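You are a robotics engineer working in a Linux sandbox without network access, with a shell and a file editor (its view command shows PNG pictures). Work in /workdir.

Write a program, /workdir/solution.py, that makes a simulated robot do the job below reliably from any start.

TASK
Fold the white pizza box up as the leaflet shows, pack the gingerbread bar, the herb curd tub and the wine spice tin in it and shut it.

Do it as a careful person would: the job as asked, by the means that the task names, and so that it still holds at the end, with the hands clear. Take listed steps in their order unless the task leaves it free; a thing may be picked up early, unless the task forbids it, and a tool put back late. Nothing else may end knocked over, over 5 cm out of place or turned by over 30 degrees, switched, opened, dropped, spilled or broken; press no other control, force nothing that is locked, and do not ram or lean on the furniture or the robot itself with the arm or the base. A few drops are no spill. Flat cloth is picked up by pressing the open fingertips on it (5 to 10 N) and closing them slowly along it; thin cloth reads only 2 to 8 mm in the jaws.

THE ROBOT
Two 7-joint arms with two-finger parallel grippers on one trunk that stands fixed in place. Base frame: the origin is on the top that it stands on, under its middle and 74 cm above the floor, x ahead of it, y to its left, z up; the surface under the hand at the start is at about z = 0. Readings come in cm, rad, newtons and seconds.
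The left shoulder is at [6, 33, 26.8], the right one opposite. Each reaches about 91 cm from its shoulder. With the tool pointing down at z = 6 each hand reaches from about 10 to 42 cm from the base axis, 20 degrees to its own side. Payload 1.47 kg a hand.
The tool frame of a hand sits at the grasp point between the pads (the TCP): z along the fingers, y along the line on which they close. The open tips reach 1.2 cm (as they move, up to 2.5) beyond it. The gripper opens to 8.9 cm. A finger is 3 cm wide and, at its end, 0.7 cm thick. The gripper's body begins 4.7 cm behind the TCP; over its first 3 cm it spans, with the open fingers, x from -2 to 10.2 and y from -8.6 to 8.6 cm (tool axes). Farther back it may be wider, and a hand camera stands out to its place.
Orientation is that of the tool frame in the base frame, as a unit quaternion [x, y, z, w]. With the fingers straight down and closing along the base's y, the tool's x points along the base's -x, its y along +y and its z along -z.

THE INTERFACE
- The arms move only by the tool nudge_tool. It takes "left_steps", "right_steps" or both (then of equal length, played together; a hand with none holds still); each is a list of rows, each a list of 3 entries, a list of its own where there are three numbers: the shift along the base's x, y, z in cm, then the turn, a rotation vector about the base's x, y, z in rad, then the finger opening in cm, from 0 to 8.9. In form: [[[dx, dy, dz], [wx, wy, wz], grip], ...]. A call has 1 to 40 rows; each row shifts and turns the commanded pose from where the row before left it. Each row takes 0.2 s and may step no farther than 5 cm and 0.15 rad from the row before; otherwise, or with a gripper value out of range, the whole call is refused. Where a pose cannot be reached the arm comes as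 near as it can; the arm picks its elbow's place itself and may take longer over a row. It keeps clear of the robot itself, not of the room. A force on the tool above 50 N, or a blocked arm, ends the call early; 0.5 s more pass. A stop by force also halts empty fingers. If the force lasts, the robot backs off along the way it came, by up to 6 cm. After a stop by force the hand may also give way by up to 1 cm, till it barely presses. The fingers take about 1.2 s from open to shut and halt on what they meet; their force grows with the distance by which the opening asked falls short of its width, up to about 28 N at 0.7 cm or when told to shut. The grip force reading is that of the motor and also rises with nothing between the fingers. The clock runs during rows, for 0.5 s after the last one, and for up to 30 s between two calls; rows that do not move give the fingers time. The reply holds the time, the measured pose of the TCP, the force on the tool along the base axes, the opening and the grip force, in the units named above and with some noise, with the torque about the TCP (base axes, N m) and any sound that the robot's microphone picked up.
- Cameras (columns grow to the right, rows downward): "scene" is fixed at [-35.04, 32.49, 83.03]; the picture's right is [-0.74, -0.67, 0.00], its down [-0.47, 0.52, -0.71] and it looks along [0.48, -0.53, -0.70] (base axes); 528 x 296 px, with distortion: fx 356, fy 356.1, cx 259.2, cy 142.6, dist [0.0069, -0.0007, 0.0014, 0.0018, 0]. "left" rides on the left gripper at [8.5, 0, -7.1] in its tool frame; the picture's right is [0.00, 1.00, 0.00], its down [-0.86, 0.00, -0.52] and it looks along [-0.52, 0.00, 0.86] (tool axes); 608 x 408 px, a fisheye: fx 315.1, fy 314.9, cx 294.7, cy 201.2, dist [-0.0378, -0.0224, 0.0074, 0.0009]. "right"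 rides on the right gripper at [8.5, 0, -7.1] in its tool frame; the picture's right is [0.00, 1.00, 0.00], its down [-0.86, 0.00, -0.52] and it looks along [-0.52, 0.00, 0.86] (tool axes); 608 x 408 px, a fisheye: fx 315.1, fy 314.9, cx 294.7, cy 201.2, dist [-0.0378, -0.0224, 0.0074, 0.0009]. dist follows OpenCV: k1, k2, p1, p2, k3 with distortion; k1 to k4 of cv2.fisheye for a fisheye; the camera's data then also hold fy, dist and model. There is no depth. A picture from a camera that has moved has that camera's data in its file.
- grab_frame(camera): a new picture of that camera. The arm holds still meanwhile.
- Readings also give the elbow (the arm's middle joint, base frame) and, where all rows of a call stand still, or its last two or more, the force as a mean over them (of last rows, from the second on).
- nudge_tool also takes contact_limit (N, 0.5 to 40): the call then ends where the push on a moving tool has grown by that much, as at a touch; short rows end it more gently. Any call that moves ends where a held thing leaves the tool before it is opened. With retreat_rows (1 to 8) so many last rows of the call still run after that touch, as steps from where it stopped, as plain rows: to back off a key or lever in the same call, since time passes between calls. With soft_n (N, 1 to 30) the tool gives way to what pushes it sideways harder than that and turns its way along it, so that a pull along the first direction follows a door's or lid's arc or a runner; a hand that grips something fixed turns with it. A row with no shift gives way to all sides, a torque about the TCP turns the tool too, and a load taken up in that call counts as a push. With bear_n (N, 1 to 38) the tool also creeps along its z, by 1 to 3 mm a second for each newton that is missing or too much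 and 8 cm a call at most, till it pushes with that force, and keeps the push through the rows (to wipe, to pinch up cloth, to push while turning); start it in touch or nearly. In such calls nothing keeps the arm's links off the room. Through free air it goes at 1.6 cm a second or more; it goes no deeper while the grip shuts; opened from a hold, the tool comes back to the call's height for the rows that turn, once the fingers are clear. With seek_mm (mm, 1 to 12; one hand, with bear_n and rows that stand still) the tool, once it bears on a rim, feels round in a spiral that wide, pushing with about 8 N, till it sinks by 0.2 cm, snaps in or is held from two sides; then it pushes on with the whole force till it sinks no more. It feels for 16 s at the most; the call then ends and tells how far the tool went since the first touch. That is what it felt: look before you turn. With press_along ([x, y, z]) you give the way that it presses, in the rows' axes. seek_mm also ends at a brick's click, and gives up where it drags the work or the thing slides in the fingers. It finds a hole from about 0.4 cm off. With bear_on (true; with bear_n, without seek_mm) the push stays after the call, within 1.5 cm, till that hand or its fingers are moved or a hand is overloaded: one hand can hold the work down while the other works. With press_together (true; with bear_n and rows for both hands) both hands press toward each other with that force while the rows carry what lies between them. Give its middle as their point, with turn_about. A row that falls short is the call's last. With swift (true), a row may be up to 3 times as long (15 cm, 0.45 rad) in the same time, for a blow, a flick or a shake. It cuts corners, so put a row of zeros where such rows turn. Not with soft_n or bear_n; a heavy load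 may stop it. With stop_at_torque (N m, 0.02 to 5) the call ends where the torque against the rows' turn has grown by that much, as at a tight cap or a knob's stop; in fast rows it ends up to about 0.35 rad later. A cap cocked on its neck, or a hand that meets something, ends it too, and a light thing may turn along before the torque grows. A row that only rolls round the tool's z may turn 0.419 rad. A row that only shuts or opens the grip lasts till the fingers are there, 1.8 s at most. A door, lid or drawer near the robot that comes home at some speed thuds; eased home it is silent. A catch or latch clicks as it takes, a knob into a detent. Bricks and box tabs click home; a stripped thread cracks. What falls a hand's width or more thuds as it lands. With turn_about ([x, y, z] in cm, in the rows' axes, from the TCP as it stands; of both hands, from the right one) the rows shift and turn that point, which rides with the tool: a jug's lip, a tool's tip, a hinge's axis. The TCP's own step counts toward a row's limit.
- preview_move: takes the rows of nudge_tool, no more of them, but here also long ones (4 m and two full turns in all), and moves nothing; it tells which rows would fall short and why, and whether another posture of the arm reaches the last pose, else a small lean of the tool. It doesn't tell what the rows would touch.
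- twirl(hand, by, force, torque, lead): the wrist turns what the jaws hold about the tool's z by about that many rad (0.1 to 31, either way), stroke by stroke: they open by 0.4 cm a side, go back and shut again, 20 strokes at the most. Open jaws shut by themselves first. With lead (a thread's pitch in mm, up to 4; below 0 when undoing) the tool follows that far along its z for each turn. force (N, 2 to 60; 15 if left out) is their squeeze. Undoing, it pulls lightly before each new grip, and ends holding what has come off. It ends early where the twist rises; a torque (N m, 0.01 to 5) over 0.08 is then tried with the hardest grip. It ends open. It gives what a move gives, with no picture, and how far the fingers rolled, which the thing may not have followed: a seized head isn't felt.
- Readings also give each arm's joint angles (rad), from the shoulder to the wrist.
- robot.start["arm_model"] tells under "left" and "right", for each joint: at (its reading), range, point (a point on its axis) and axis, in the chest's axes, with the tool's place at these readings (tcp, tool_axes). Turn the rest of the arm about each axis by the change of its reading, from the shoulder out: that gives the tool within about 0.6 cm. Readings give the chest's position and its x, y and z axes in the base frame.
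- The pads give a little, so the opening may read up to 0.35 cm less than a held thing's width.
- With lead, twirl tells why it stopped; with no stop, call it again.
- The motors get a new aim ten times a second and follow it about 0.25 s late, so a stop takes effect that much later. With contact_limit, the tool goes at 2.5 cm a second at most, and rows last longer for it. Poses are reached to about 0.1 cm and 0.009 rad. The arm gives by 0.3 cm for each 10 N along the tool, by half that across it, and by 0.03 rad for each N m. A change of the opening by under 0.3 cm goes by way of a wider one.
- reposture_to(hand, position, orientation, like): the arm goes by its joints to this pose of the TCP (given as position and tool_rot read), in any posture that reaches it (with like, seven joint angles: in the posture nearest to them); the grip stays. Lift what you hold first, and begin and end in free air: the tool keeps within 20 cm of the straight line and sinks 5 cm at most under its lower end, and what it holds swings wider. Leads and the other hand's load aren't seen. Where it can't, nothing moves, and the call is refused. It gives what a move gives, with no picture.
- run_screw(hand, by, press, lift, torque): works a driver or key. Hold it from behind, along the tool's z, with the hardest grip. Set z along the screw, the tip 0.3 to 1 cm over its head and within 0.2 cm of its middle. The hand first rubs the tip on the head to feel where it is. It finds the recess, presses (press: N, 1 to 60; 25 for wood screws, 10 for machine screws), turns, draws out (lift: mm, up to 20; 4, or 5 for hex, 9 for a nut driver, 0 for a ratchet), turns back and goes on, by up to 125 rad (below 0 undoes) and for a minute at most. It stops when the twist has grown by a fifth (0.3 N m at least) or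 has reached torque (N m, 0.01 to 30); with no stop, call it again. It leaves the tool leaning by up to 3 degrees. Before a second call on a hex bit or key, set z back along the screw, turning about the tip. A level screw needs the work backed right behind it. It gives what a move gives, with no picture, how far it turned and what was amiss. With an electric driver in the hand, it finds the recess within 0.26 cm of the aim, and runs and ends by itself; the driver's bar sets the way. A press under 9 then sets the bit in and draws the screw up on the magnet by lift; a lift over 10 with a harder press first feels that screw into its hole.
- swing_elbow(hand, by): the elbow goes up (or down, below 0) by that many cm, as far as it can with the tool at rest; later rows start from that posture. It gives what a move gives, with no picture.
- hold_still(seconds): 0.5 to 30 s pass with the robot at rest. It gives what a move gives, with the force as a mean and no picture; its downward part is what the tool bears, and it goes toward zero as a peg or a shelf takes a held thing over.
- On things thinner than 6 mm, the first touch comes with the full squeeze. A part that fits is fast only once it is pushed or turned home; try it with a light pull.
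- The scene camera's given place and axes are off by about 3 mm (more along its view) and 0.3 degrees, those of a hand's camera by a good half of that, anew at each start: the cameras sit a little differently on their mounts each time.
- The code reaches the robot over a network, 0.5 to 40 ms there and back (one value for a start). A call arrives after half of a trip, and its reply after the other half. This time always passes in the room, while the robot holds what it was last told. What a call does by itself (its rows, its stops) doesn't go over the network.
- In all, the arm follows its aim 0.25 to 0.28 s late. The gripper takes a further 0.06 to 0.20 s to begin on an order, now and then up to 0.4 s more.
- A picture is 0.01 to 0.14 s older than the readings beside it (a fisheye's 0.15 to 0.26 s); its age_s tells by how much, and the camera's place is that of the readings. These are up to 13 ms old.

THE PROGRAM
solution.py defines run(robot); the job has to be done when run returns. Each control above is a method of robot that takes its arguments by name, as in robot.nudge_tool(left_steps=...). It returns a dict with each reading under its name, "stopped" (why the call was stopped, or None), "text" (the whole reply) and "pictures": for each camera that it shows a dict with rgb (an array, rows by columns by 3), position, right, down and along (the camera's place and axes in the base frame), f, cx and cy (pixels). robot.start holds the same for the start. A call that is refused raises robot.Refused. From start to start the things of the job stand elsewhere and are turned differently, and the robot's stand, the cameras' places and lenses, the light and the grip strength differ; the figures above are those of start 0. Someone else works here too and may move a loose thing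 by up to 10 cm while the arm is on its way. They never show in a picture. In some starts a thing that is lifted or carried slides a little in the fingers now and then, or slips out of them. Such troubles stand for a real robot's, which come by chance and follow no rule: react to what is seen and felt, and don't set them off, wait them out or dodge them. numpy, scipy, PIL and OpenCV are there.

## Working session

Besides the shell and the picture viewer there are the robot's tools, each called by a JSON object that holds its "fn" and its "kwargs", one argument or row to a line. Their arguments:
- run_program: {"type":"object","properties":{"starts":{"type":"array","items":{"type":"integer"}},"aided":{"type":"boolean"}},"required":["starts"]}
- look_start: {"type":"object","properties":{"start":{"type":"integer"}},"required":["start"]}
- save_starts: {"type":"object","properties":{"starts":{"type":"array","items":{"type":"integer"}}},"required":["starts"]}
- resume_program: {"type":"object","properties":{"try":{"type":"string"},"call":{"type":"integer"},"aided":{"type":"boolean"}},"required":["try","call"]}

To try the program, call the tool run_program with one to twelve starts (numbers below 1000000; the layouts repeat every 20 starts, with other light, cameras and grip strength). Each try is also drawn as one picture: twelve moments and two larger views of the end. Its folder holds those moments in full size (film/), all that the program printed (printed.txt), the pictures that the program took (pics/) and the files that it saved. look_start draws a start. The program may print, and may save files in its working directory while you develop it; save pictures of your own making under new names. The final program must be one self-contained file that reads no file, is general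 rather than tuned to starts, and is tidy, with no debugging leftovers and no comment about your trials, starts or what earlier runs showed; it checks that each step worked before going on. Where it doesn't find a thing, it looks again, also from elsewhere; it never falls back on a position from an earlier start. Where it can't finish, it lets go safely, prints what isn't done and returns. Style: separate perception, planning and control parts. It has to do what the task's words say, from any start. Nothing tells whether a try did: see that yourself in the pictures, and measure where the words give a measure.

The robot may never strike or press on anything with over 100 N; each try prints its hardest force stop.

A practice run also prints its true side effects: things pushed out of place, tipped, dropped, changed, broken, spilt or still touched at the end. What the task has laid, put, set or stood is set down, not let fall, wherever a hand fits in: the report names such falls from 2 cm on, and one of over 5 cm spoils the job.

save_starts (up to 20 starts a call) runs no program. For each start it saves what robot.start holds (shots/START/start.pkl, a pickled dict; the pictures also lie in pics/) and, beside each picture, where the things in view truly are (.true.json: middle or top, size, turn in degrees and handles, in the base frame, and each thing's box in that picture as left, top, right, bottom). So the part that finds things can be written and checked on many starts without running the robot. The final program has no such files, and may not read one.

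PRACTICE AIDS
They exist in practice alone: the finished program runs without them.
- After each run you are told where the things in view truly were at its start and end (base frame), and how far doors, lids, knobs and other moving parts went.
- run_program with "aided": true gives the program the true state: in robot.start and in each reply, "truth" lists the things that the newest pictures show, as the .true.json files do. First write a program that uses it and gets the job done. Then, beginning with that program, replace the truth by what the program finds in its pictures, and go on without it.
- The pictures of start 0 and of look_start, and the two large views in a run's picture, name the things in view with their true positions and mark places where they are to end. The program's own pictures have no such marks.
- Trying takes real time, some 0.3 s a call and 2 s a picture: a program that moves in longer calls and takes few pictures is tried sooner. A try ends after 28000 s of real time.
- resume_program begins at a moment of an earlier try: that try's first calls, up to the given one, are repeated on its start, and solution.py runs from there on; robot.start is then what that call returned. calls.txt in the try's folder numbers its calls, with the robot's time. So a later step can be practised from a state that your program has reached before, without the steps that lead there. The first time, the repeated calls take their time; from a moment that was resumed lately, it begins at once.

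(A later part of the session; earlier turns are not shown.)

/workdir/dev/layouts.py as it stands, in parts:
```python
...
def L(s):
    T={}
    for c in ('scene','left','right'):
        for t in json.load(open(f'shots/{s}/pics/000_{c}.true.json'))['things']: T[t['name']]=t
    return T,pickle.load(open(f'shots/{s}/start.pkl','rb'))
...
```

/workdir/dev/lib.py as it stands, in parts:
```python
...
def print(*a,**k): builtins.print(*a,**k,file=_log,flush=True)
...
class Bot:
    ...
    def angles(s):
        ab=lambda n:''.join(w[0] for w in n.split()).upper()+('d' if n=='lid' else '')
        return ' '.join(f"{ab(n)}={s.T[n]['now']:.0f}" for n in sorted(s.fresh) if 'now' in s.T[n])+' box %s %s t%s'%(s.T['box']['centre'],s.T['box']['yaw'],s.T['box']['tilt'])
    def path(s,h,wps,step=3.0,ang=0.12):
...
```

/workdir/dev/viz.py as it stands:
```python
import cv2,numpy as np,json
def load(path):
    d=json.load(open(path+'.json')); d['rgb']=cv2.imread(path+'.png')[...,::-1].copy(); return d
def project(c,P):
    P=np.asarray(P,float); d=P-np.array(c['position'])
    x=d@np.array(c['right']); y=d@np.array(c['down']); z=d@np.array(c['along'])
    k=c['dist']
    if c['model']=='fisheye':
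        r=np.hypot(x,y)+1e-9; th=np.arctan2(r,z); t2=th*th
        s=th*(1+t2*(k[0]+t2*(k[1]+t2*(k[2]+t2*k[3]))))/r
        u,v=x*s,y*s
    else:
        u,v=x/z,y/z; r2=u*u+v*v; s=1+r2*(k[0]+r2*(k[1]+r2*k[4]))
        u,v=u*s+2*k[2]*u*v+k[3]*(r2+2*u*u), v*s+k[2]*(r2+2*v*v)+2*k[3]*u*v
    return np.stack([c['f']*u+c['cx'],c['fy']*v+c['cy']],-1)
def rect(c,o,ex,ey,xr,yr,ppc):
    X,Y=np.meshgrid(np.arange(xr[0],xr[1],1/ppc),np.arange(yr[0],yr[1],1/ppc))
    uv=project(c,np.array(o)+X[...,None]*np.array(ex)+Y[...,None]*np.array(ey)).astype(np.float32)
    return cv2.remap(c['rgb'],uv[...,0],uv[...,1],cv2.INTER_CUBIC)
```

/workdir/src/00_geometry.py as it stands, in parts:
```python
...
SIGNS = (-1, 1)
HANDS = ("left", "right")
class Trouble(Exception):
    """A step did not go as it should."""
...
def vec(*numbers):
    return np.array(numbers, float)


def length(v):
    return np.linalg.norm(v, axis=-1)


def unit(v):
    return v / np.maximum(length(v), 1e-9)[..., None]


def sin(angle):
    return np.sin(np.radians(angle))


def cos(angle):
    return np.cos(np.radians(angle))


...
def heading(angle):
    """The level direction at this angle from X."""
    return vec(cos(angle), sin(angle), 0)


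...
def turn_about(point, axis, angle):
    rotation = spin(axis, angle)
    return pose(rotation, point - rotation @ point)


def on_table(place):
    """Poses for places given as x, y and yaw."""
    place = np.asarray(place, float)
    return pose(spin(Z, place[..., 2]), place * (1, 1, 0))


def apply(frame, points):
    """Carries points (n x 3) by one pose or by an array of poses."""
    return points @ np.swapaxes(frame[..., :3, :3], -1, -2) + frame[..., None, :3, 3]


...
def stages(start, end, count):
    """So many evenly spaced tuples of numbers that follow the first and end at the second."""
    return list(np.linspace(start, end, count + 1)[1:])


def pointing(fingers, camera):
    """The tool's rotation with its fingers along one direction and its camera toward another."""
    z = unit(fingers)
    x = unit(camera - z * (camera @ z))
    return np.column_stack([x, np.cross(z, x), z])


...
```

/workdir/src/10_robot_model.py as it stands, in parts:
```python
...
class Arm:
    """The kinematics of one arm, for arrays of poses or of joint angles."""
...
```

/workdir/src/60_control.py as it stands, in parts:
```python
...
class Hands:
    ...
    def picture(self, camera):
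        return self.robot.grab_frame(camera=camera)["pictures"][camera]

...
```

View /workdir/tmp/a.png

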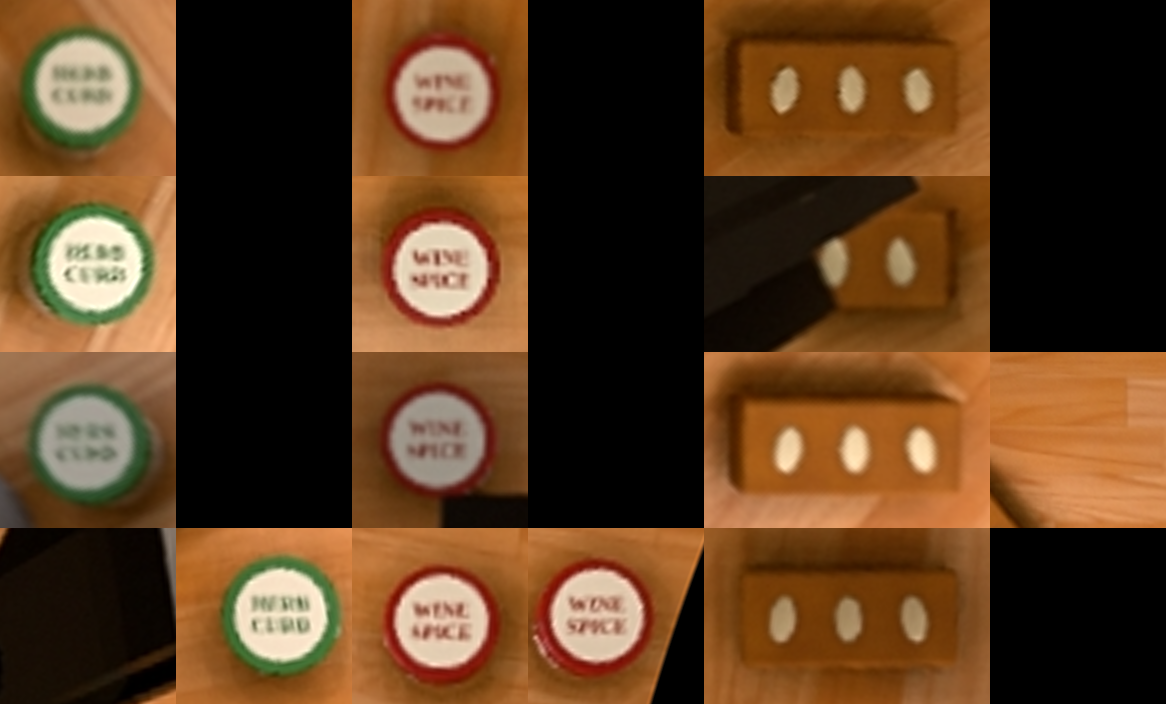

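```bash
cd /workdir; cat > src/20_world_model.py <<'E'


# ======================================================================================
# Models: the box, the goods and the room
# ======================================================================================

CARD = 0.3
WALL = 4.85
LID = 16.25
SIDE_X = 8.1
EAR_Y = 8.35
END_Y = 8.65
WING_X = 7.75

Panel = namedtuple("Panel", "parent hinge outward outlines")


def side_of(sx):
    return "left side" if sx < 0 else "right side"


def ear_of(sx, sy):
    return f"{'left' if sx < 0 else 'right'} {'front' if sy < 0 else 'back'} ear"


def wing_of(sx):
    return "left wing" if sx < 0 else "right wing"


def blank():
    """The panels of the flat blank, parents first, each made of convex outlines."""
    def strip(y0, half0, y1, half1):
        return [(-half0, y0), (half0, y0), (half1, y1), (-half1, y1)]

    def mirrored(outline, sx, sy=1):
        return [(sx * x, sy * y) for x, y in outline]

    side = [(SIDE_X, -EAR_Y), (12.95, -EAR_Y), (12.95, EAR_Y), (SIDE_X, EAR_Y)]
    ear = [(8.4, EAR_Y), (12.8, EAR_Y), (12.8, 12.2), (11.8, 14), (8.4, 14)]
    tab = [(2.6, -18.8), (6.2, -18.8), (5.9, -19.1), (2.9, -19.1)]
    wing = [(WING_X, 14.2), (10.05, 16), (11.65, 18.5), (11.65, 27.7), (WING_X, 29.1)]
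    panels = {
        "base": Panel(None, 0 * Y, Y, [strip(-END_Y, 8.15, END_Y, 8.15)]),
        "front wall": Panel("base", -END_Y * Y, -Y, [strip(-END_Y, 8.3, -13.5, 8.3)]),
        "wall top": Panel("front wall", -13.5 * Y, -Y, [strip(-13.5, 8.3, -14.2, 7.8)]),
        "inner wall": Panel("wall top", -14.2 * Y, -Y,
                            [strip(-14.2, 7.8, -18.8, 7.5), tab, mirrored(tab, -1)]),
        "back wall": Panel("base", END_Y * Y, Y, [strip(END_Y, 8.2, 13.5, 8.2)]),
        "lid": Panel("back wall", 13.5 * Y, Y, [strip(13.5, WING_X, 29.75, WING_X)]),
        "flap": Panel("lid", 29.75 * Y, Y, [strip(29.75, 7.15, 33.7, 6.0)])}
    for sx in SIGNS:
        panels[side_of(sx)] = Panel("base", sx * SIDE_X * X, sx * X, [mirrored(side, sx)])
        panels[wing_of(sx)] = Panel("lid", sx * WING_X * X, sx * X, [mirrored(wing, sx)])
        for sy in SIGNS:
            panels[ear_of(sx, sy)] = Panel(side_of(sx), sy * EAR_Y * Y, sy * Y,
                                           [mirrored(ear, sx, sy)])
    return panels


PANELS = blank()
SLABS = [(name, np.array([(x, y, z) for x, y in outline for z in (0, CARD)]))
         for name, panel in PANELS.items() for outline in panel.outlines]
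FOLD_AXES = {name: np.cross(panel.outward, Z) for name, panel in PANELS.items()}


class Box(namedtuple("Box", "place angles")):
    """Where the box is (x, y, yaw), and how far each panel is folded against its parent."""

    @property
    def frame(self):
        return on_table(self.place)

    def folded(self, angles):
        return Box(self.place, {**self.angles, **angles})

    def panel_frames(self):
        """For each panel, the pose that takes it from the flat blank into the box frame."""
        frames = {None: np.eye(4)}
        for name, panel in PANELS.items():
            frames[name] = frames[panel.parent]
            if self.angles[name]:
                frames[name] = frames[name] @ turn_about(panel.hinge + CARD / 2 * Z,
                                                         FOLD_AXES[name], self.angles[name])
        return frames

    def solids(self):
        """The corners of each convex piece of card, in the base frame."""
        frame, frames = self.frame, self.panel_frames()
        return [apply(frame @ frames[name], corners) for name, corners in SLABS]

    def outline(self):
        """Points along the edges of all panels, in the box frame."""
        frames, points = self.panel_frames(), []
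        for name, corners in SLABS:
            ring = apply(frames[name], corners[::2])
            for a, b in zip(ring, np.roll(ring, -1, 0)):
                points += stages(a, b, int(length(b - a) / 4) + 1)
        return np.unique(np.round(points, 1), axis=0)

    def gap(self, points, ignored=()):
        """The distance of points in the box frame from the nearest panel."""
        frames, gaps = self.panel_frames(), []
        for name, corners in SLABS:
            if name not in ignored:
                local = apply(np.linalg.inv(frames[name]), points)
                gaps.append(length(local - np.clip(local, corners.min(0), corners.max(0))))
        return np.min(gaps, 0)


Good = namedtuple("Good", "name length width height grasp_height berth")

BAR = Good("gingerbread bar", 10.0, 4.5, 2.0, 0.5, vec(0, 4.3, CARD))
TUB = Good("herb curd tub", 5.5, 5.5, 2.5, 0.8, vec(3.3, -2.3, CARD))
TIN = Good("wine spice tin", 5.3, 5.3, 2.2, 0.7, vec(-3.3, -2.3, CARD))
GOODS = {good.name: good for good in (BAR, TUB, TIN)}


def good_balls(good, place):
    """Centres and the radius of balls that cover a good at a place."""
    ends = np.linspace(-1, 1, 3)[:, None] * (good.length - good.width) / 2
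    return apply(on_table(place), ends * X + good.height / 2 * Z), good.width / 2 + 0.2


def cylinder_gap(points, centre, radius, top):
    out = np.hypot(points[..., 0] - centre[0], points[..., 1] - centre[1]) - radius
    return np.hypot(np.maximum(out, 0), np.maximum(points[..., 2] - top, 0)) + np.minimum(
        np.maximum(out, points[..., 2] - top), 0)


class Room:
    """The table with the walls behind it and to its right, the leaflet and the robot's stand."""

    LEAFLET_HALF_WIDTH = 21.0
    LEAFLET_PROFILE = ((-9.65, 0), (3.85, 26.5), (9.65, 0))

    def __init__(self, table, shoulders):
        self.table = table
        self.shoulders = shoulders
        self.leaflet = None

    def on_top(self, points, margin=0.0):
        low, high = self.table
        return ((points[..., :2] > low + margin) & (points[..., :2] < high - margin)).all(-1)

    @classmethod
    def leaflet_sheets(cls, place):
        """The corners of the leaflet's printed face and of the leg that it leans on."""
        edges = [[(s * cls.LEAFLET_HALF_WIDTH, y, z) for s in SIGNS] for y, z in cls.LEAFLET_PROFILE]
        return [apply(on_table(place), np.array(a + b)) for a, b in zip(edges, edges[1:])]

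    def leaflet_gap(self, points):
        """The distance from the leaflet; until that is found, from all that is as low as it."""
        (front, _), (ridge, top), (rear, _) = self.LEAFLET_PROFILE
        above = points[..., 2] - top
        if self.leaflet is None:
            return above
        local = apply(np.linalg.inv(on_table(self.leaflet)), points)
        face = (local - front * Y) @ unit(vec(0, -top, ridge - front))
        across = np.maximum(np.maximum(face, above), local[..., 1] - rear)
        beside = np.abs(local[..., 0]) - self.LEAFLET_HALF_WIDTH
        return np.where((across > 0) & (beside > 0), np.hypot(across, beside),
                        np.maximum(across, beside))

    def wall_gap(self, points):
        low, high = self.table
        return np.minimum(high[0] - points[..., 0], points[..., 1] - low[1])

    @staticmethod
    def mast_gap(points):
        bracket = length(points - np.clip(points, (-13, -2.3, 7), (5.6, 2.3, 11.5)))
        return np.minimum(bracket, np.minimum(cylinder_gap(points, (0, 0), 4.8, 7),
                                              cylinder_gap(points, (0, 0), 2.2, 150)))

    def pedestal_gap(self, points):
        return np.minimum(*(cylinder_gap(points, shoulder, 6.5, shoulder[2] + 5)
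                            for shoulder in self.shoulders))

    def stand_balls(self):
        """Centres and radii of balls that cover the mast and the pedestals of the arms."""
        balls = [(0, 0, z, 5.8) for z in (1, 5)] + [(x, 0, 9.5, 3.6) for x in range(-12, 4, 3)]
        balls += [(0, 0, z, 2.8) for z in range(12, 90, 3)]
        balls += [(x, y, z, 7.4) for x, y, _ in self.shoulders for z in range(0, 32, 5)]
        return np.array(balls)[:, :3], np.array(balls)[:, 3]
E
cat > src/30_perception.py <<'E'


# ======================================================================================
# Perception
# ======================================================================================

class View:
    """One picture with its camera, and how much each pixel looks like card and not like wood."""

    def __init__(self, picture, balls):
        self.camera = picture
        self.eye = np.array(picture["position"], float)
        self.axes = np.array([picture["right"], picture["down"], picture["along"]], float)
        self.rgb = np.asarray(picture["rgb"], np.float32)
        red, blue = self.rgb[..., 0], self.rgb[..., 2]
        self.open = ((self.rgb.max(-1) > 45) & ~self._covered(*balls)).astype(np.float32)
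        warmth = (red - blue) / (red + 1)
        seen = warmth[self.open > 0]
        card, wood = np.median(np.r_[seen[seen < 0.35], 0.15]), np.median(np.r_[seen[seen > 0.5], 0.7])
        self.cardness = np.clip(((card + wood) / 2 - warmth) / (0.3 * (wood - card)), -1, 1)
        self.cardness = (self.cardness * self.open).astype(np.float32)

    def pixels(self, points):
        x, y, z = np.moveaxis((points - self.eye) @ self.axes.T, -1, 0)
        k = self.camera["dist"]
        if self.camera["model"] == "fisheye":
            radius = np.hypot(x, y) + 1e-9
            angle = np.minimum(np.arctan2(radius, z), 1.5)
            scale = angle * np.polyval([*k[3::-1], 1], angle ** 2) / radius
            u, v = x * scale, y * scale
        else:
            u, v = (np.clip(part / np.maximum(z, 1e-3), -2, 2) for part in (x, y))
            square = u * u + v * v
            scale = np.polyval([k[4], k[1], k[0], 1], square)
            u, v = (u * scale + 2 * k[2] * u * v + k[3] * (square + 2 * u * u),
                    v * scale + 2 * k[3] * u * v + k[2] * (square + 2 * v * v))
        return np.stack([self.camera["f"] * u + self.camera["cx"],
                         self.camera["fy"] * v + self.camera["cy"]], -1).astype(np.float32)

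    def sample(self, image, points):
        """The values of an image of this view at a grid of points in the room."""
        return cv2.remap(image, self.pixels(points), None, cv2.INTER_LINEAR)

    def _covered(self, centres, radii):
        """The pixels in which one of these balls is seen."""
        mask = np.zeros(self.rgb.shape[:2], np.uint8)
        circle = np.array([heading(angle) for angle in range(0, 360, 20)])
        for centre, radius in zip(centres, radii):
            ray = centre - self.eye
            if length(ray) > 1.1 * radius and unit(ray) @ self.axes[2] > 0.1:
                spread = np.tan(np.arcsin(radius / length(ray)))
                rim = (spread * circle + Z) @ pointing(ray, self.axes[0]).T
                cv2.fillPoly(mask, [np.int32(self.pixels(self.eye + rim))], 1)
        return mask > 0


class Silhouette:
    """A view redrawn as a pinhole picture of a region, to weigh outlines of white things in it.

    Only pixels with the table behind them count, and none that show one of the masked solids.
    """

    def __init__(self, view, room, region, pixels_per_cm, masked=()):
        middle = region.mean(0)
        self.eye, self.axes = view.eye, pointing(middle - view.eye, view.axes[0])
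        self.focus = pixels_per_cm * length(middle - view.eye)
        self.area = pixels_per_cm ** -2
        self.corner = np.zeros(2)
        spots = np.clip(self._pixels(region), -1.5 * self.focus, 1.5 * self.focus)
        self.corner = spots.min(0)
        u, v = np.meshgrid(*(np.arange(a, b) for a, b in zip(self.corner, spots.max(0))))
        rays = np.stack([u, v, np.full_like(u, self.focus)], -1) @ self.axes.T
        ground = view.eye + rays * (view.eye[2] / np.maximum(-rays[..., 2:], 1e-3))
        self.weights = view.sample(view.cardness, view.eye + rays) * room.on_top(ground, 0.7)
        self.weights[cv2.dilate(self._drawn(masked), None, iterations=int(pixels_per_cm / 2)) > 0] = 0

    def _pixels(self, points):
        local = (points - self.eye) @ self.axes
        return self.focus * local[:, :2] / np.maximum(local[:, 2:], 1) - self.corner

    def _drawn(self, solids):
        mask = np.zeros(self.weights.shape, np.uint8)
        for corners in solids:
            hull = cv2.convexHull(np.int32(np.round(8 * self._pixels(corners))))
            cv2.fillConvexPoly(mask, hull, 1, shift=3)
        return mask

    def agreement(self, solids):
        """The area of card, less that of wood, within the outline of these solids (cm^2)."""
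        mask = self._drawn(solids)
        return cv2.mean(self.weights, mask)[0] * cv2.countNonZero(mask) * self.area

    def wood_within(self, solids):
        """The share of the visible outline of these solids that shows wood."""
        inside = self.weights[self._drawn(solids) > 0]
        return (inside < -0.5).sum(), (np.abs(inside) > 0.5).sum()


def climb(score, start, steps, halvings):
    """A pattern search for a peak of score, along the given steps and ever shorter ones."""
    best, value = np.array(start, float), score(np.array(start, float))
    for halving in range(halvings + 1):
        moved = True
        while moved:
            moved = False
            for step in np.concatenate([steps, -steps]) / 2 ** halving:
                while (trial := score(best + step)) > value:
                    best, value, moved = best + step, trial, True
    return best, value


def grid(*axes):
    return np.array(list(itertools.product(*axes)), float)


def around(solids, margin):
    """The corners of these solids, and points a margin beyond them on all sides."""
    corners = np.concatenate(solids)
    return np.concatenate([corners + margin * way for way in (X, -X, Y, -Y)])


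def plane(low, high, height, pixels_per_cm):
    """A grid of points on a level plane; rows run along y and columns along x."""
    x, y = np.meshgrid(*(np.arange(a, b, 1 / pixels_per_cm) for a, b in zip(low, high)))
    return np.stack([x, y, np.full_like(x, height)], -1)


def find_table(views):
    """The low and the high corner of the wooden top that the robot stands on."""
    points = plane((-40, -130), (110, 130), 0, 1)
    wood = np.any([view.sample(view.cardness, points) < -0.6 for view in views], 0)
    wood = cv2.morphologyEx(np.uint8(wood), cv2.MORPH_OPEN, np.ones((5, 5)))
    count, labels, stats, _ = cv2.connectedComponentsWithStats(wood)
    top = np.isin(labels, [k for k in range(1, count) if stats[k, cv2.CC_STAT_AREA] > 150])
    if not top.any():
        raise Trouble("the table is not to be seen")
    return points[top][:, :2].min(0), points[top][:, :2].max(0)


def find_white_thing(views, room, solids_at, places, masked=()):
    """The place, near one of the given ones, at which a white thing's outline fits the views."""
    low, high = room.table
    region = grid(*zip(low, high), (0, 25))
    coarse = [Silhouette(view, room, region, 1.5, masked) for view in views]

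    def score(place):
        solids = solids_at(place)
        return sum(silhouette.agreement(solids) for silhouette in coarse)

    seeds = sorted(places, key=score, reverse=True)[:6]
    return max((climb(score, seed, np.diag([2, 2, 6]), 3) for seed in seeds), key=lambda r: r[1])[0]


def fits(views, room, solids, masked=()):
    """Tells whether a good part of these white solids is in sight, with hardly any wood in them."""
    wood, seen = np.sum([Silhouette(view, room, around(solids, 2), 3, masked).wood_within(solids)
                         for view in views], 0)
    return seen > 1200 and wood < 0.06 * seen


def find_leaflet(views, room):
    """The leaflet's place, or None."""
    low, high = room.table
    places = grid(np.arange(20, high[0] - 5, 5), np.arange(low[1] + 20, high[1] - 15, 6), (-115, -90, -65))
    if room.leaflet is not None and fits(views, room, room.leaflet_sheets(room.leaflet)):
        return room.leaflet
    place = find_white_thing(views, room, room.leaflet_sheets, places)
    return place if fits(views, room, room.leaflet_sheets(place)) else None


def find_box(views, room, box, masked):
    """Searches the table for a box with the given folds, and returns it at the best place."""
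    low, high = room.table
    shape = Box(np.zeros(3), box.angles).solids()
    places = grid(np.arange(8, 40, 6), np.arange(low[1] + 15, high[1] - 12, 6), range(0, 360, 24))
    place = find_white_thing(views, room, lambda p: [apply(on_table(p), s) for s in shape], places, masked)
    return Box(place, box.angles)


def refit_box(views, room, guesses, doubts, masked):
    """Fits the box's place, and the angles named in doubts, starting from the likeliest guess.

    A doubt is the spread, in degrees, within which an angle is expected to be near its guess.
    """
    names, spreads = list(doubts), np.array(list(doubts.values()), float)
    region = around([s for guess in guesses for s in guess.solids()], 6)
    steps = np.diag(np.r_[0.8, 0.8, 2, np.minimum(spreads, 10)])
    for child, name in enumerate(names):
        if PANELS[name].parent in names:
            parent = names.index(PANELS[name].parent)
            steps = np.vstack([steps, 8 * (np.eye(len(names) + 3)[3 + parent]
                                           - np.eye(len(names) + 3)[3 + child])])

    def fitted(guess, start, pixels_per_cm, scale, halvings):
        if pixels_per_cm not in silhouettes:
            silhouettes[pixels_per_cm] = [Silhouette(view, room, region, pixels_per_cm, masked)
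                                          for view in views]
        expected = np.array([guess.angles[name] for name in names])

        def score(values):
            solids = Box(values[:3], {**guess.angles, **dict(zip(names, values[3:]))}).solids()
            surprise = 0.3 * (((values[3:] - expected) / spreads) ** 2).sum()
            return sum(s.agreement(solids) for s in silhouettes[pixels_per_cm]) - surprise

        start = np.r_[guess.place, expected] if start is None else start
        return (*climb(score, start, scale * steps, halvings), guess)

    silhouettes = {}
    values, _, guess = max((fitted(guess, None, 4, 1, 1) for guess in guesses), key=lambda r: r[1])
    values = fitted(guess, values, 10, 0.25, 2)[0]
    return Box(values[:3], {**guess.angles, **dict(zip(names, values[3:]))})


def good_pattern(good, yaw, pixels_per_cm):
    """Two averaging kernels for a good's top: its pale marks, and its coloured rest."""
    span = np.arange(-int(5.5 * pixels_per_cm), int(5.5 * pixels_per_cm) + 1) / pixels_per_cm
    x, y = np.meshgrid(span, span)
    u, v = np.abs(x * cos(yaw) + y * sin(yaw)), np.abs(y * cos(yaw) - x * sin(yaw))
    if good is BAR:
        almond = np.hypot(np.minimum(u, np.abs(u - 3)) / 0.55, v / 1.0)
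        marks, rest = almond < 1, (almond > 1.4) & (u < 4.7) & (v < 1.9)
    else:
        radius = np.hypot(u, v)
        marks, rest = (radius > 1.2) & (radius < 1.9), (radius > 2.1) & (radius < good.width / 2 - 0.1)
    return [np.float32(part / part.sum()) for part in (marks, rest)]


def good_likeness(good, rgb, patterns):
    """For each pixel of a top view, how much the good's top seems to be centred there."""
    marks, rest = (cv2.filter2D(rgb, -1, kernel) + 10 for kernel in patterns)
    red, green, blue = np.moveaxis(rest, -1, 0)
    if good is TUB:
        coloured = (green > 1.05 * red) & (green > 1.2 * blue)
    elif good is TIN:
        coloured = green < 0.52 * red
    else:
        coloured = (green > 0.45 * red) & (green < 0.7 * red) & (blue < 0.45 * red)
    return coloured * (marks[..., 2] - blue) / (marks[..., 2] + blue)


def find_good(views, good, low, high, floor=0.0):
    """The place of a good that stands at floor height between two corners, or None."""
    def peak(view, low, high, yaws, pixels_per_cm):
        points = plane(np.subtract(low, 5.5), np.add(high, 5.5), floor + good.height, pixels_per_cm)
        rgb, best = view.sample(view.rgb, points), (0, None)
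        whole = cv2.erode(view.sample(view.rgb.max(-1), points), np.ones((3 * pixels_per_cm,) * 2)) > 30
        for yaw in yaws if good is BAR else [0]:
            likeness = good_likeness(good, rgb, good_pattern(good, yaw, pixels_per_cm)) * whole
            at = np.unravel_index(likeness.argmax(), likeness.shape)
            if likeness[at] > best[0]:
                best = likeness[at], vec(*points[at][:2], yaw)
        return best

    sightings = []
    for view in views:
        likeness, place = peak(view, low, high, range(0, 180, 12), 3)
        if likeness > 0.12:
            likeness, place = peak(view, place[:2], place[:2], place[2] + np.arange(-8, 9, 2), 8)
        if likeness > (0.22 if good is TUB else 0.36):
            sightings.append((likeness / length(view.eye - place * (1, 1, 0)), place))
    return max(sightings, key=lambda sighting: sighting[0])[1] if sightings else None
E
cat > dev/per1.py <<'E'
import sys,glob,time; sys.path.insert(0,'dev')
exec(''.join(open(f).read() for f in sorted(glob.glob('src/[0-3]*.py'))))
from layouts import L
import viz
np.set_printoptions(precision=2,suppress=True,linewidth=200)
def balls(d,qs,room,g=0):
    B=[Arm(d['arm_model'][h],vec(0,0,26.8)).balls(np.array(qs[h]),g) for h in HANDS]
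    if room: B.append(room.stand_balls())
    return np.concatenate([b[0] for b in B]),np.concatenate([b[1] for b in B])+.3
SH=[vec(6,33,26.8),vec(6,-33,26.8)]
if __name__=='__main__':
  for s in range(20):
    T,d=L(s); b=balls(d,{h:d[h+'_joint angles'] for h in HANDS},None,8.9)
    print(s,find_table([View(p,b) for p in d['pictures'].values()]),end=' | ' if s%3<2 else '\n')
  print()
  for s in (2,4,9,13):
    T,d=L(s); fs=sorted(glob.glob(f'runs/054_start{s}/pics/*.png'))[3:]; cs=[viz.load(f[:-4]) for f in fs]
    q1=[-0.57,-0.96,-0.02,2.57,0.65,1.92,-2.04]; q2=[-0.7,-0.55,-0.05,2.14,0.12,1.74,-2.29]
    room=Room(None,SH); t0=time.time()
    V=[View(c,balls(d,{h:(q2 if i in(2,3) else q1) for h in HANDS},room)) for i,c in enumerate(cs)]
    room.table=find_table(V); t1=time.time()
    room.leaflet=find_leaflet(V[:2],room); t2=time.time()
    print(s,room.table,'leaf',room.leaflet,T['leaflet']['centre'],T['leaflet']['yaw'])
    M=room.leaflet_sheets(room.leaflet)
    box=find_box(V[:2],room,Box(np.zeros(3),dict.fromkeys(PANELS,0)),M); t3=time.time()
    b2=refit_box(V[:2],room,[box],{},M); t4=time.time()
    print('  box',box.place,b2.place,T['white pizza box']['centre'],T['white pizza box']['yaw']%360,fits(V[:2],room,b2.solids(),M),[refit_box([v],room,[b2],{},M).place for v in (V[0],V[1],V[6])])
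    for g in GOODS.values(): print('  ',g.name,find_good(V[:4]+V[6:],g,*room.table),T[g.name]['centre'],T[g.name]['yaw']%180)
    print('  t',np.diff([t0,t1,t2,t3,t4,time.time()]))
E
python3 dev/per1.py
```

```text
0 (array([ -7., -82.]), array([62., 39.])) | 1 (array([ -7., -77.]), array([62., 45.])) | 2 (array([ -7., -82.]), array([62., 39.]))
3 (array([ -6., -62.]), array([62., 58.])) | 4 (array([ -7., -82.]), array([62., 38.])) | 5 (array([ -6., -72.]), array([62., 50.]))
6 (array([ -6., -62.]), array([62., 59.])) | 7 (array([ -7., -82.]), array([62., 38.])) | 8 (array([ -1., -82.]), array([62., 37.]))
9 (array([ -7., -73.]), array([63., 48.])) | 10 (array([ -7., -72.]), array([63., 49.])) | 11 (array([ -8., -82.]), array([63., 38.]))
12 (array([ -7., -83.]), array([62., 38.])) | 13 (array([ -7., -62.]), array([62., 60.])) | 14 (array([ -7., -82.]), array([62., 37.]))
15 (array([ -7., -83.]), array([62., 39.])) | 16 (array([ -6., -39.]), array([62., 70.])) | 17 (array([ -7., -61.]), array([62., 59.]))
18 (array([ -6., -61.]), array([62., 59.])) | 19 (array([ -6., -76.]), array([63., 44.])) | 
2 (array([ -7., -82.]), array([62., 39.])) leaf [ 46.75 -10.25 -96.75] [46.0, -11.0, 13.3] -96.0
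  box [ 18.   -14.75 142.5 ] [ 17.85 -14.4  142.12] [17.8, -14.2, 0.2] 142.0 True [array([ 18.  , -14.55, 142.25]), array([ 17.55, -14.1 , 142.62]), array([ 18.15, -13.9 , 142.12])]
   gingerbread bar [ 11.38 -58.38  54.  ] [11.6, -58.3, 1.0] 53.0
   herb curd tub [ 2.83 11.17  0.  ] [2.7, 11.5, 1.3] 141.0
   wine spice tin [28.17 11.96  0.  ] [28.0, 12.2, 1.1] 5.0
  t [0.19 0.12 1.35 0.2  3.46]
4 (array([ -7., -83.]), array([62., 40.])) leaf None [43.6, -30.7, 13.3] -108.0Traceback (most recent call last):
  File "/workdir/dev/per1.py", line 24, in <module>
    M=room.leaflet_sheets(room.leaflet)
  File "<string>", line 391, in leaflet_sheets
  File "<string>", line 87, in on_table
IndexError: too many indices for array: array is 0-dimensional, but 1 were indexed
```

```bash
cd /workdir; cat > dev/ov.py <<'E'
import cv2,numpy as np
def overlay(view,solids,col=(255,0,0),sc=1.0,img=None,card=False):
    base=view.rgb[...,::-1].astype(np.uint8) if not card else np.uint8(np.dstack([view.cardness*127+127]*3))
    im=cv2.resize(base,None,fx=sc,fy=sc,interpolation=cv2.INTER_CUBIC) if img is None else img
    for s in solids:
        ring=s[1::2] if len(s)>4 else s[[0,1,3,2]]
        pts=np.concatenate([np.linspace(a,b,8) for a,b in zip(ring,np.roll(ring,-1,0))])
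        cv2.polylines(im,[np.int32(((view.pixels(pts)+.5)*sc-.5)*8)],True,col,1,cv2.LINE_AA,3)
    return im
E
cat > tmp/q.py <<'E'
import sys; sys.path.insert(0,'dev')
from per1 import *
from ov import overlay
rows=[]
for s in (2,4):
    T,d=L(s); fs=sorted(glob.glob(f'runs/054_start{s}/pics/*.png'))[3:]; cs=[viz.load(f[:-4]) for f in fs]
    q1=[-0.57,-0.96,-0.02,2.57,0.65,1.92,-2.04]; q2=[-0.7,-0.55,-0.05,2.14,0.12,1.74,-2.29]
    room=Room(None,SH)
    V=[View(c,balls(d,{h:(q2 if i in(2,3) else q1) for h in HANDS},room)) for i,c in enumerate(cs)]
    room.table=find_table(V); low,high=room.table
    places = grid(np.arange(20, high[0] - 5, 5), np.arange(low[1] + 20, high[1] - 15, 6), (-115, -90, -65))
    p=find_white_thing(V[:2], room, room.leaflet_sheets, places); print(p)
    tr=room.leaflet_sheets(vec(*T['leaflet']['centre'][:2],T['leaflet']['yaw']))
    rows.append(np.hstack([overlay(V[i],room.leaflet_sheets(p),(0,0,255),img=overlay(V[i],tr,card=c)) for i,c in ((0,False),(1,False),(1,True))]))
cv2.imwrite('tmp/a.png',np.vstack(rows))
E
python3 tmp/q.py
```

```text
[ 46.75 -10.25 -96.75]
[ 26. -19. -17.]
```

View /workdir/tmp/a.png

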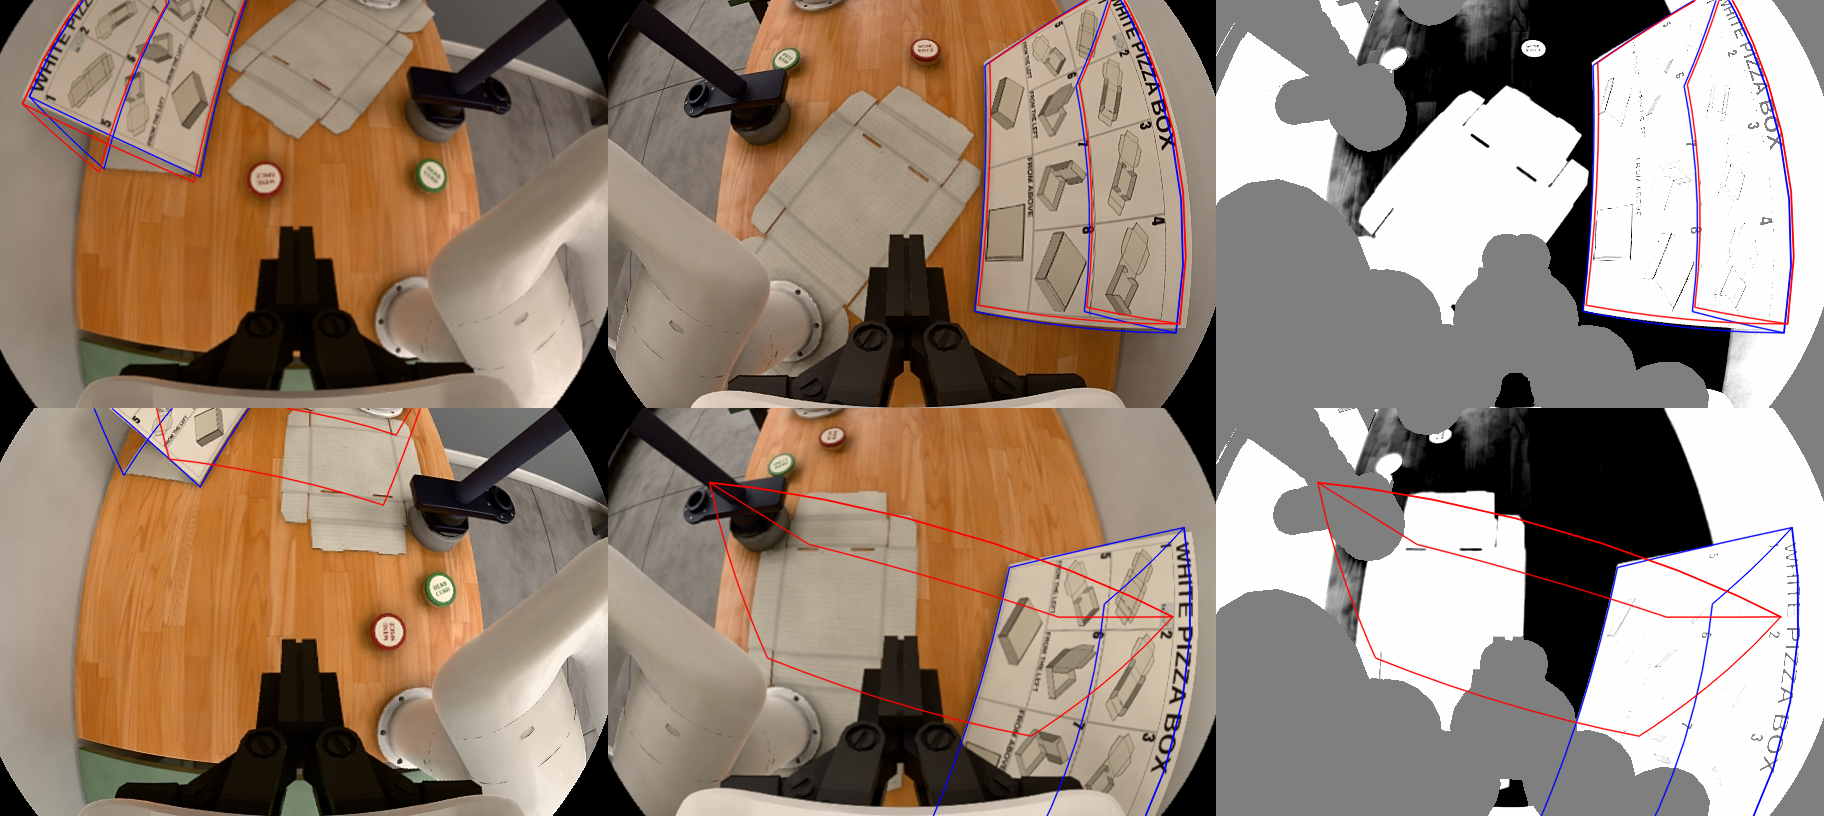

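```bash
cd /workdir; python3 - <<'E'
s=open('src/20_world_model.py').read()
s=s.replace("LEAFLET_PROFILE = ((-9.65, 0), (3.85, 26.5), (9.65, 0))","LEAFLET_PROFILE = ((3.85, 26.5), (-9.65, 0), (9.65, 0))")
s=s.replace("of the leg that it leans on","of the foot that it stands on")
s=s.replace("(front, _), (ridge, top), (rear, _) = self","(ridge, top), (front, _), (rear, _) = self")
open('src/20_world_model.py','w').write(s)
s=open('src/30_perception.py').read()
a=s.index("        red, blue = self.rgb[..., 0]"); b=s.index("    def pixels(self")
s=s[:a]+'''        self.cardness = self._cardness((self.rgb.max(-1) > 45) & ~self._covered(*balls))

    def _cardness(self, usable):
        """+1 for card and -1 for wood, told by the warmth of the colour, and 0 for unknown."""
        red, blue = self.rgb[..., 0], self.rgb[..., 2]
        warmth = (red - blue) / (red + 1)
        card = np.median(np.r_[warmth[usable & (warmth < 0.3)], 0.15])
        wooden = cv2.erode(np.float32(usable & (warmth > card + 0.2)), None)
        wood = ((cv2.GaussianBlur(wooden * warmth, (0, 0), 7) + 0.02 * 0.65)
                / (cv2.GaussianBlur(wooden, (0, 0), 7) + 0.02))
        return np.float32(usable * np.clip(((card + wood) / 2 - warmth) / (0.3 * (wood - card)), -1, 1))

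'''+s[b:]
s=s.replace('''    def agreement(self, solids):
        """The area of card, less that of wood, within the outline of these solids (cm^2)."""
        mask = self._drawn(solids)
        return cv2.mean(self.weights, mask)[0] * cv2.countNonZero(mask) * self.area
''','''    def agreement(self, solids, strict=False):
        """The area of card, less that of wood, within the outline of these solids (cm^2)."""
        mask = self._drawn(solids)
        weights = self.strict_weights if strict else self.weights
        return cv2.mean(weights, mask)[0] * cv2.countNonZero(mask) * self.area
''')
s=s.replace('''/ 2)) > 0] = 0
''','''/ 2)) > 0] = 0
        self.strict_weights = np.minimum(self.weights, 5 * self.weights)
''')
a=s.index("    def score(place):\n        solids = solids_at"); b=s.index("def fits(")
s=s[:a]+'''    def score(place, strict=True):
        solids = solids_at(place)
        return sum(silhouette.agreement(solids, strict) for silhouette in coarse)

    seeds = sorted(places, key=score, reverse=True)[:12]
    best = max((climb(score, seed, np.diag([2, 2, 6]), 1) for seed in seeds), key=lambda r: r[1])[0]
    return climb(lambda place: score(place, False), best, np.diag([0.5, 0.5, 1.5]), 1)[0]


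'''+s[b:]
s=s.replace("cv2.CC_STAT_AREA] > 150","cv2.CC_STAT_AREA] > 50")
open('src/30_perception.py','w').write(s)
E
sed -i 's/find_leaflet(V\[:2\],room)/find_leaflet(V[:2]+V[6:],room)/; s/find_box(V\[:2\],room/find_box(V[:2]+V[6:],room/' dev/per1.py; python3 dev/per1.py
```

```text
0 (array([ -8., -82.]), array([62., 40.])) | 1 (array([ -7., -77.]), array([62., 45.])) | 2 (array([ -7., -82.]), array([62., 39.]))
3 (array([ -7., -62.]), array([62., 58.])) | 4 (array([ -7., -82.]), array([62., 38.])) | 5 (array([ -7., -72.]), array([62., 50.]))
6 (array([ -8., -62.]), array([62., 59.])) | 7 (array([ -8., -82.]), array([62., 38.])) | 8 (array([ -7., -82.]), array([62., 37.]))
9 (array([ -8., -73.]), array([63., 48.])) | 10 (array([ -7., -73.]), array([63., 49.])) | 11 (array([-14., -82.]), array([63., 39.]))
12 (array([ -7., -83.]), array([62., 39.])) | 13 (array([ -7., -62.]), array([62., 60.])) | 14 (array([ -7., -82.]), array([62., 37.]))
15 (array([ -8., -83.]), array([62., 39.])) | 16 (array([ -7., -51.]), array([62., 70.])) | 17 (array([ -7., -61.]), array([62., 59.]))
18 (array([ -7., -61.]), array([62., 59.])) | 19 (array([ -7., -76.]), array([63., 44.])) | 
2 (array([ -8., -82.]), array([62., 39.])) leaf [ 46.75 -11.25 -94.75] [46.0, -11.0, 13.3] -96.0
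  box [ 17.75 -14.75 142.5 ] [ 17.85 -14.35 142.25] [17.8, -14.2, 0.2] 142.0 True [array([ 18.  , -14.55, 142.25]), array([ 17.65, -14.05, 142.88]), array([ 18.25, -13.85, 142.25])]
   gingerbread bar [ 11.38 -58.38  54.  ] [11.6, -58.3, 1.0] 53.0
   herb curd tub [ 2.83 11.17  0.  ] [2.7, 11.5, 1.3] 141.0
   wine spice tin [28.17 11.96  0.  ] [28.0, 12.2, 1.1] 5.0
  t [0.17 0.17 1.79 0.19 3.84]
4 (array([ -8., -83.]), array([62., 40.])) leaf [  44.25  -31.5  -106.75] [43.6, -30.7, 13.3] -108.0
  box [ 12.75 -13.5  178.5 ] [ 12.9  -13.4  177.75] [13.2, -13.2, 0.2] 178.0 True [array([ 13.  , -13.55, 178.  ]), array([ 12.9, -12.8, 178. ]), array([ 13.1 , -13.5 , 178.25])]
   gingerbread bar [ 30.83 -62.5   64.  ] [29.8, -64.7, 1.0] 64.0
   herb curd tub [ 1.5  12.04  0.  ] [1.7, 12.2, 1.3] 22.0
   wine spice tin [10.63 18.5   0.  ] [10.8, 18.5, 1.1] 90.0
  t [0.19 0.16 1.8  0.14 3.31]
9 (array([ -7., -73.]), array([63., 49.])) leaf [ 42.75 -14.   -90.  ] [42.3, -13.8, 13.3] -92.0
  box [ 15.75 -10.75 187.5 ] [ 15.7  -10.3  187.25] [15.9, -10.3, 0.2] 187.0 True [array([ 15.85, -10.5 , 187.5 ]), array([ 15.55, -10.2 , 187.38]), array([ 16.4 , -11.4 , 187.25])]
   gingerbread bar [  2.5  -48.71  38.  ] [3.0, -48.8, 1.0] 40.0
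   herb curd tub [0.5  9.83 0.  ] [0.4, 10.0, 1.3] 58.0
   wine spice tin None [19.6, 19.0, 1.1] 92.0
  t [0.17 0.16 1.85 0.11 3.36]
13 (array([ -7., -63.]), array([62., 60.])) leaf [ 17.75   5.   -84.5 ] [46.5, -6.1, 13.3] -85.0
  box [ 50.25  -1.5  206.25] [ 49.1    0.75 182.75] [19.1, 12.8, 0.2] 181.0 False [array([ 49.45,  -3.95, 185.  ]), array([ 49.3 ,   5.65, 180.75]), array([ 49.9 ,   0.75, 186.5 ])]
   gingerbread bar [ 30.96 -40.63  10.  ] [31.0, -40.8, 1.0] 9.0
   herb curd tub [17.71 40.29  0.  ] [17.6, 39.6, 1.3] 80.0
   wine spice tin [43.96 27.83  0.  ] [44.2, 27.9, 1.1] 97.0
  t [0.16 0.15 1.62 0.12 3.44]
```

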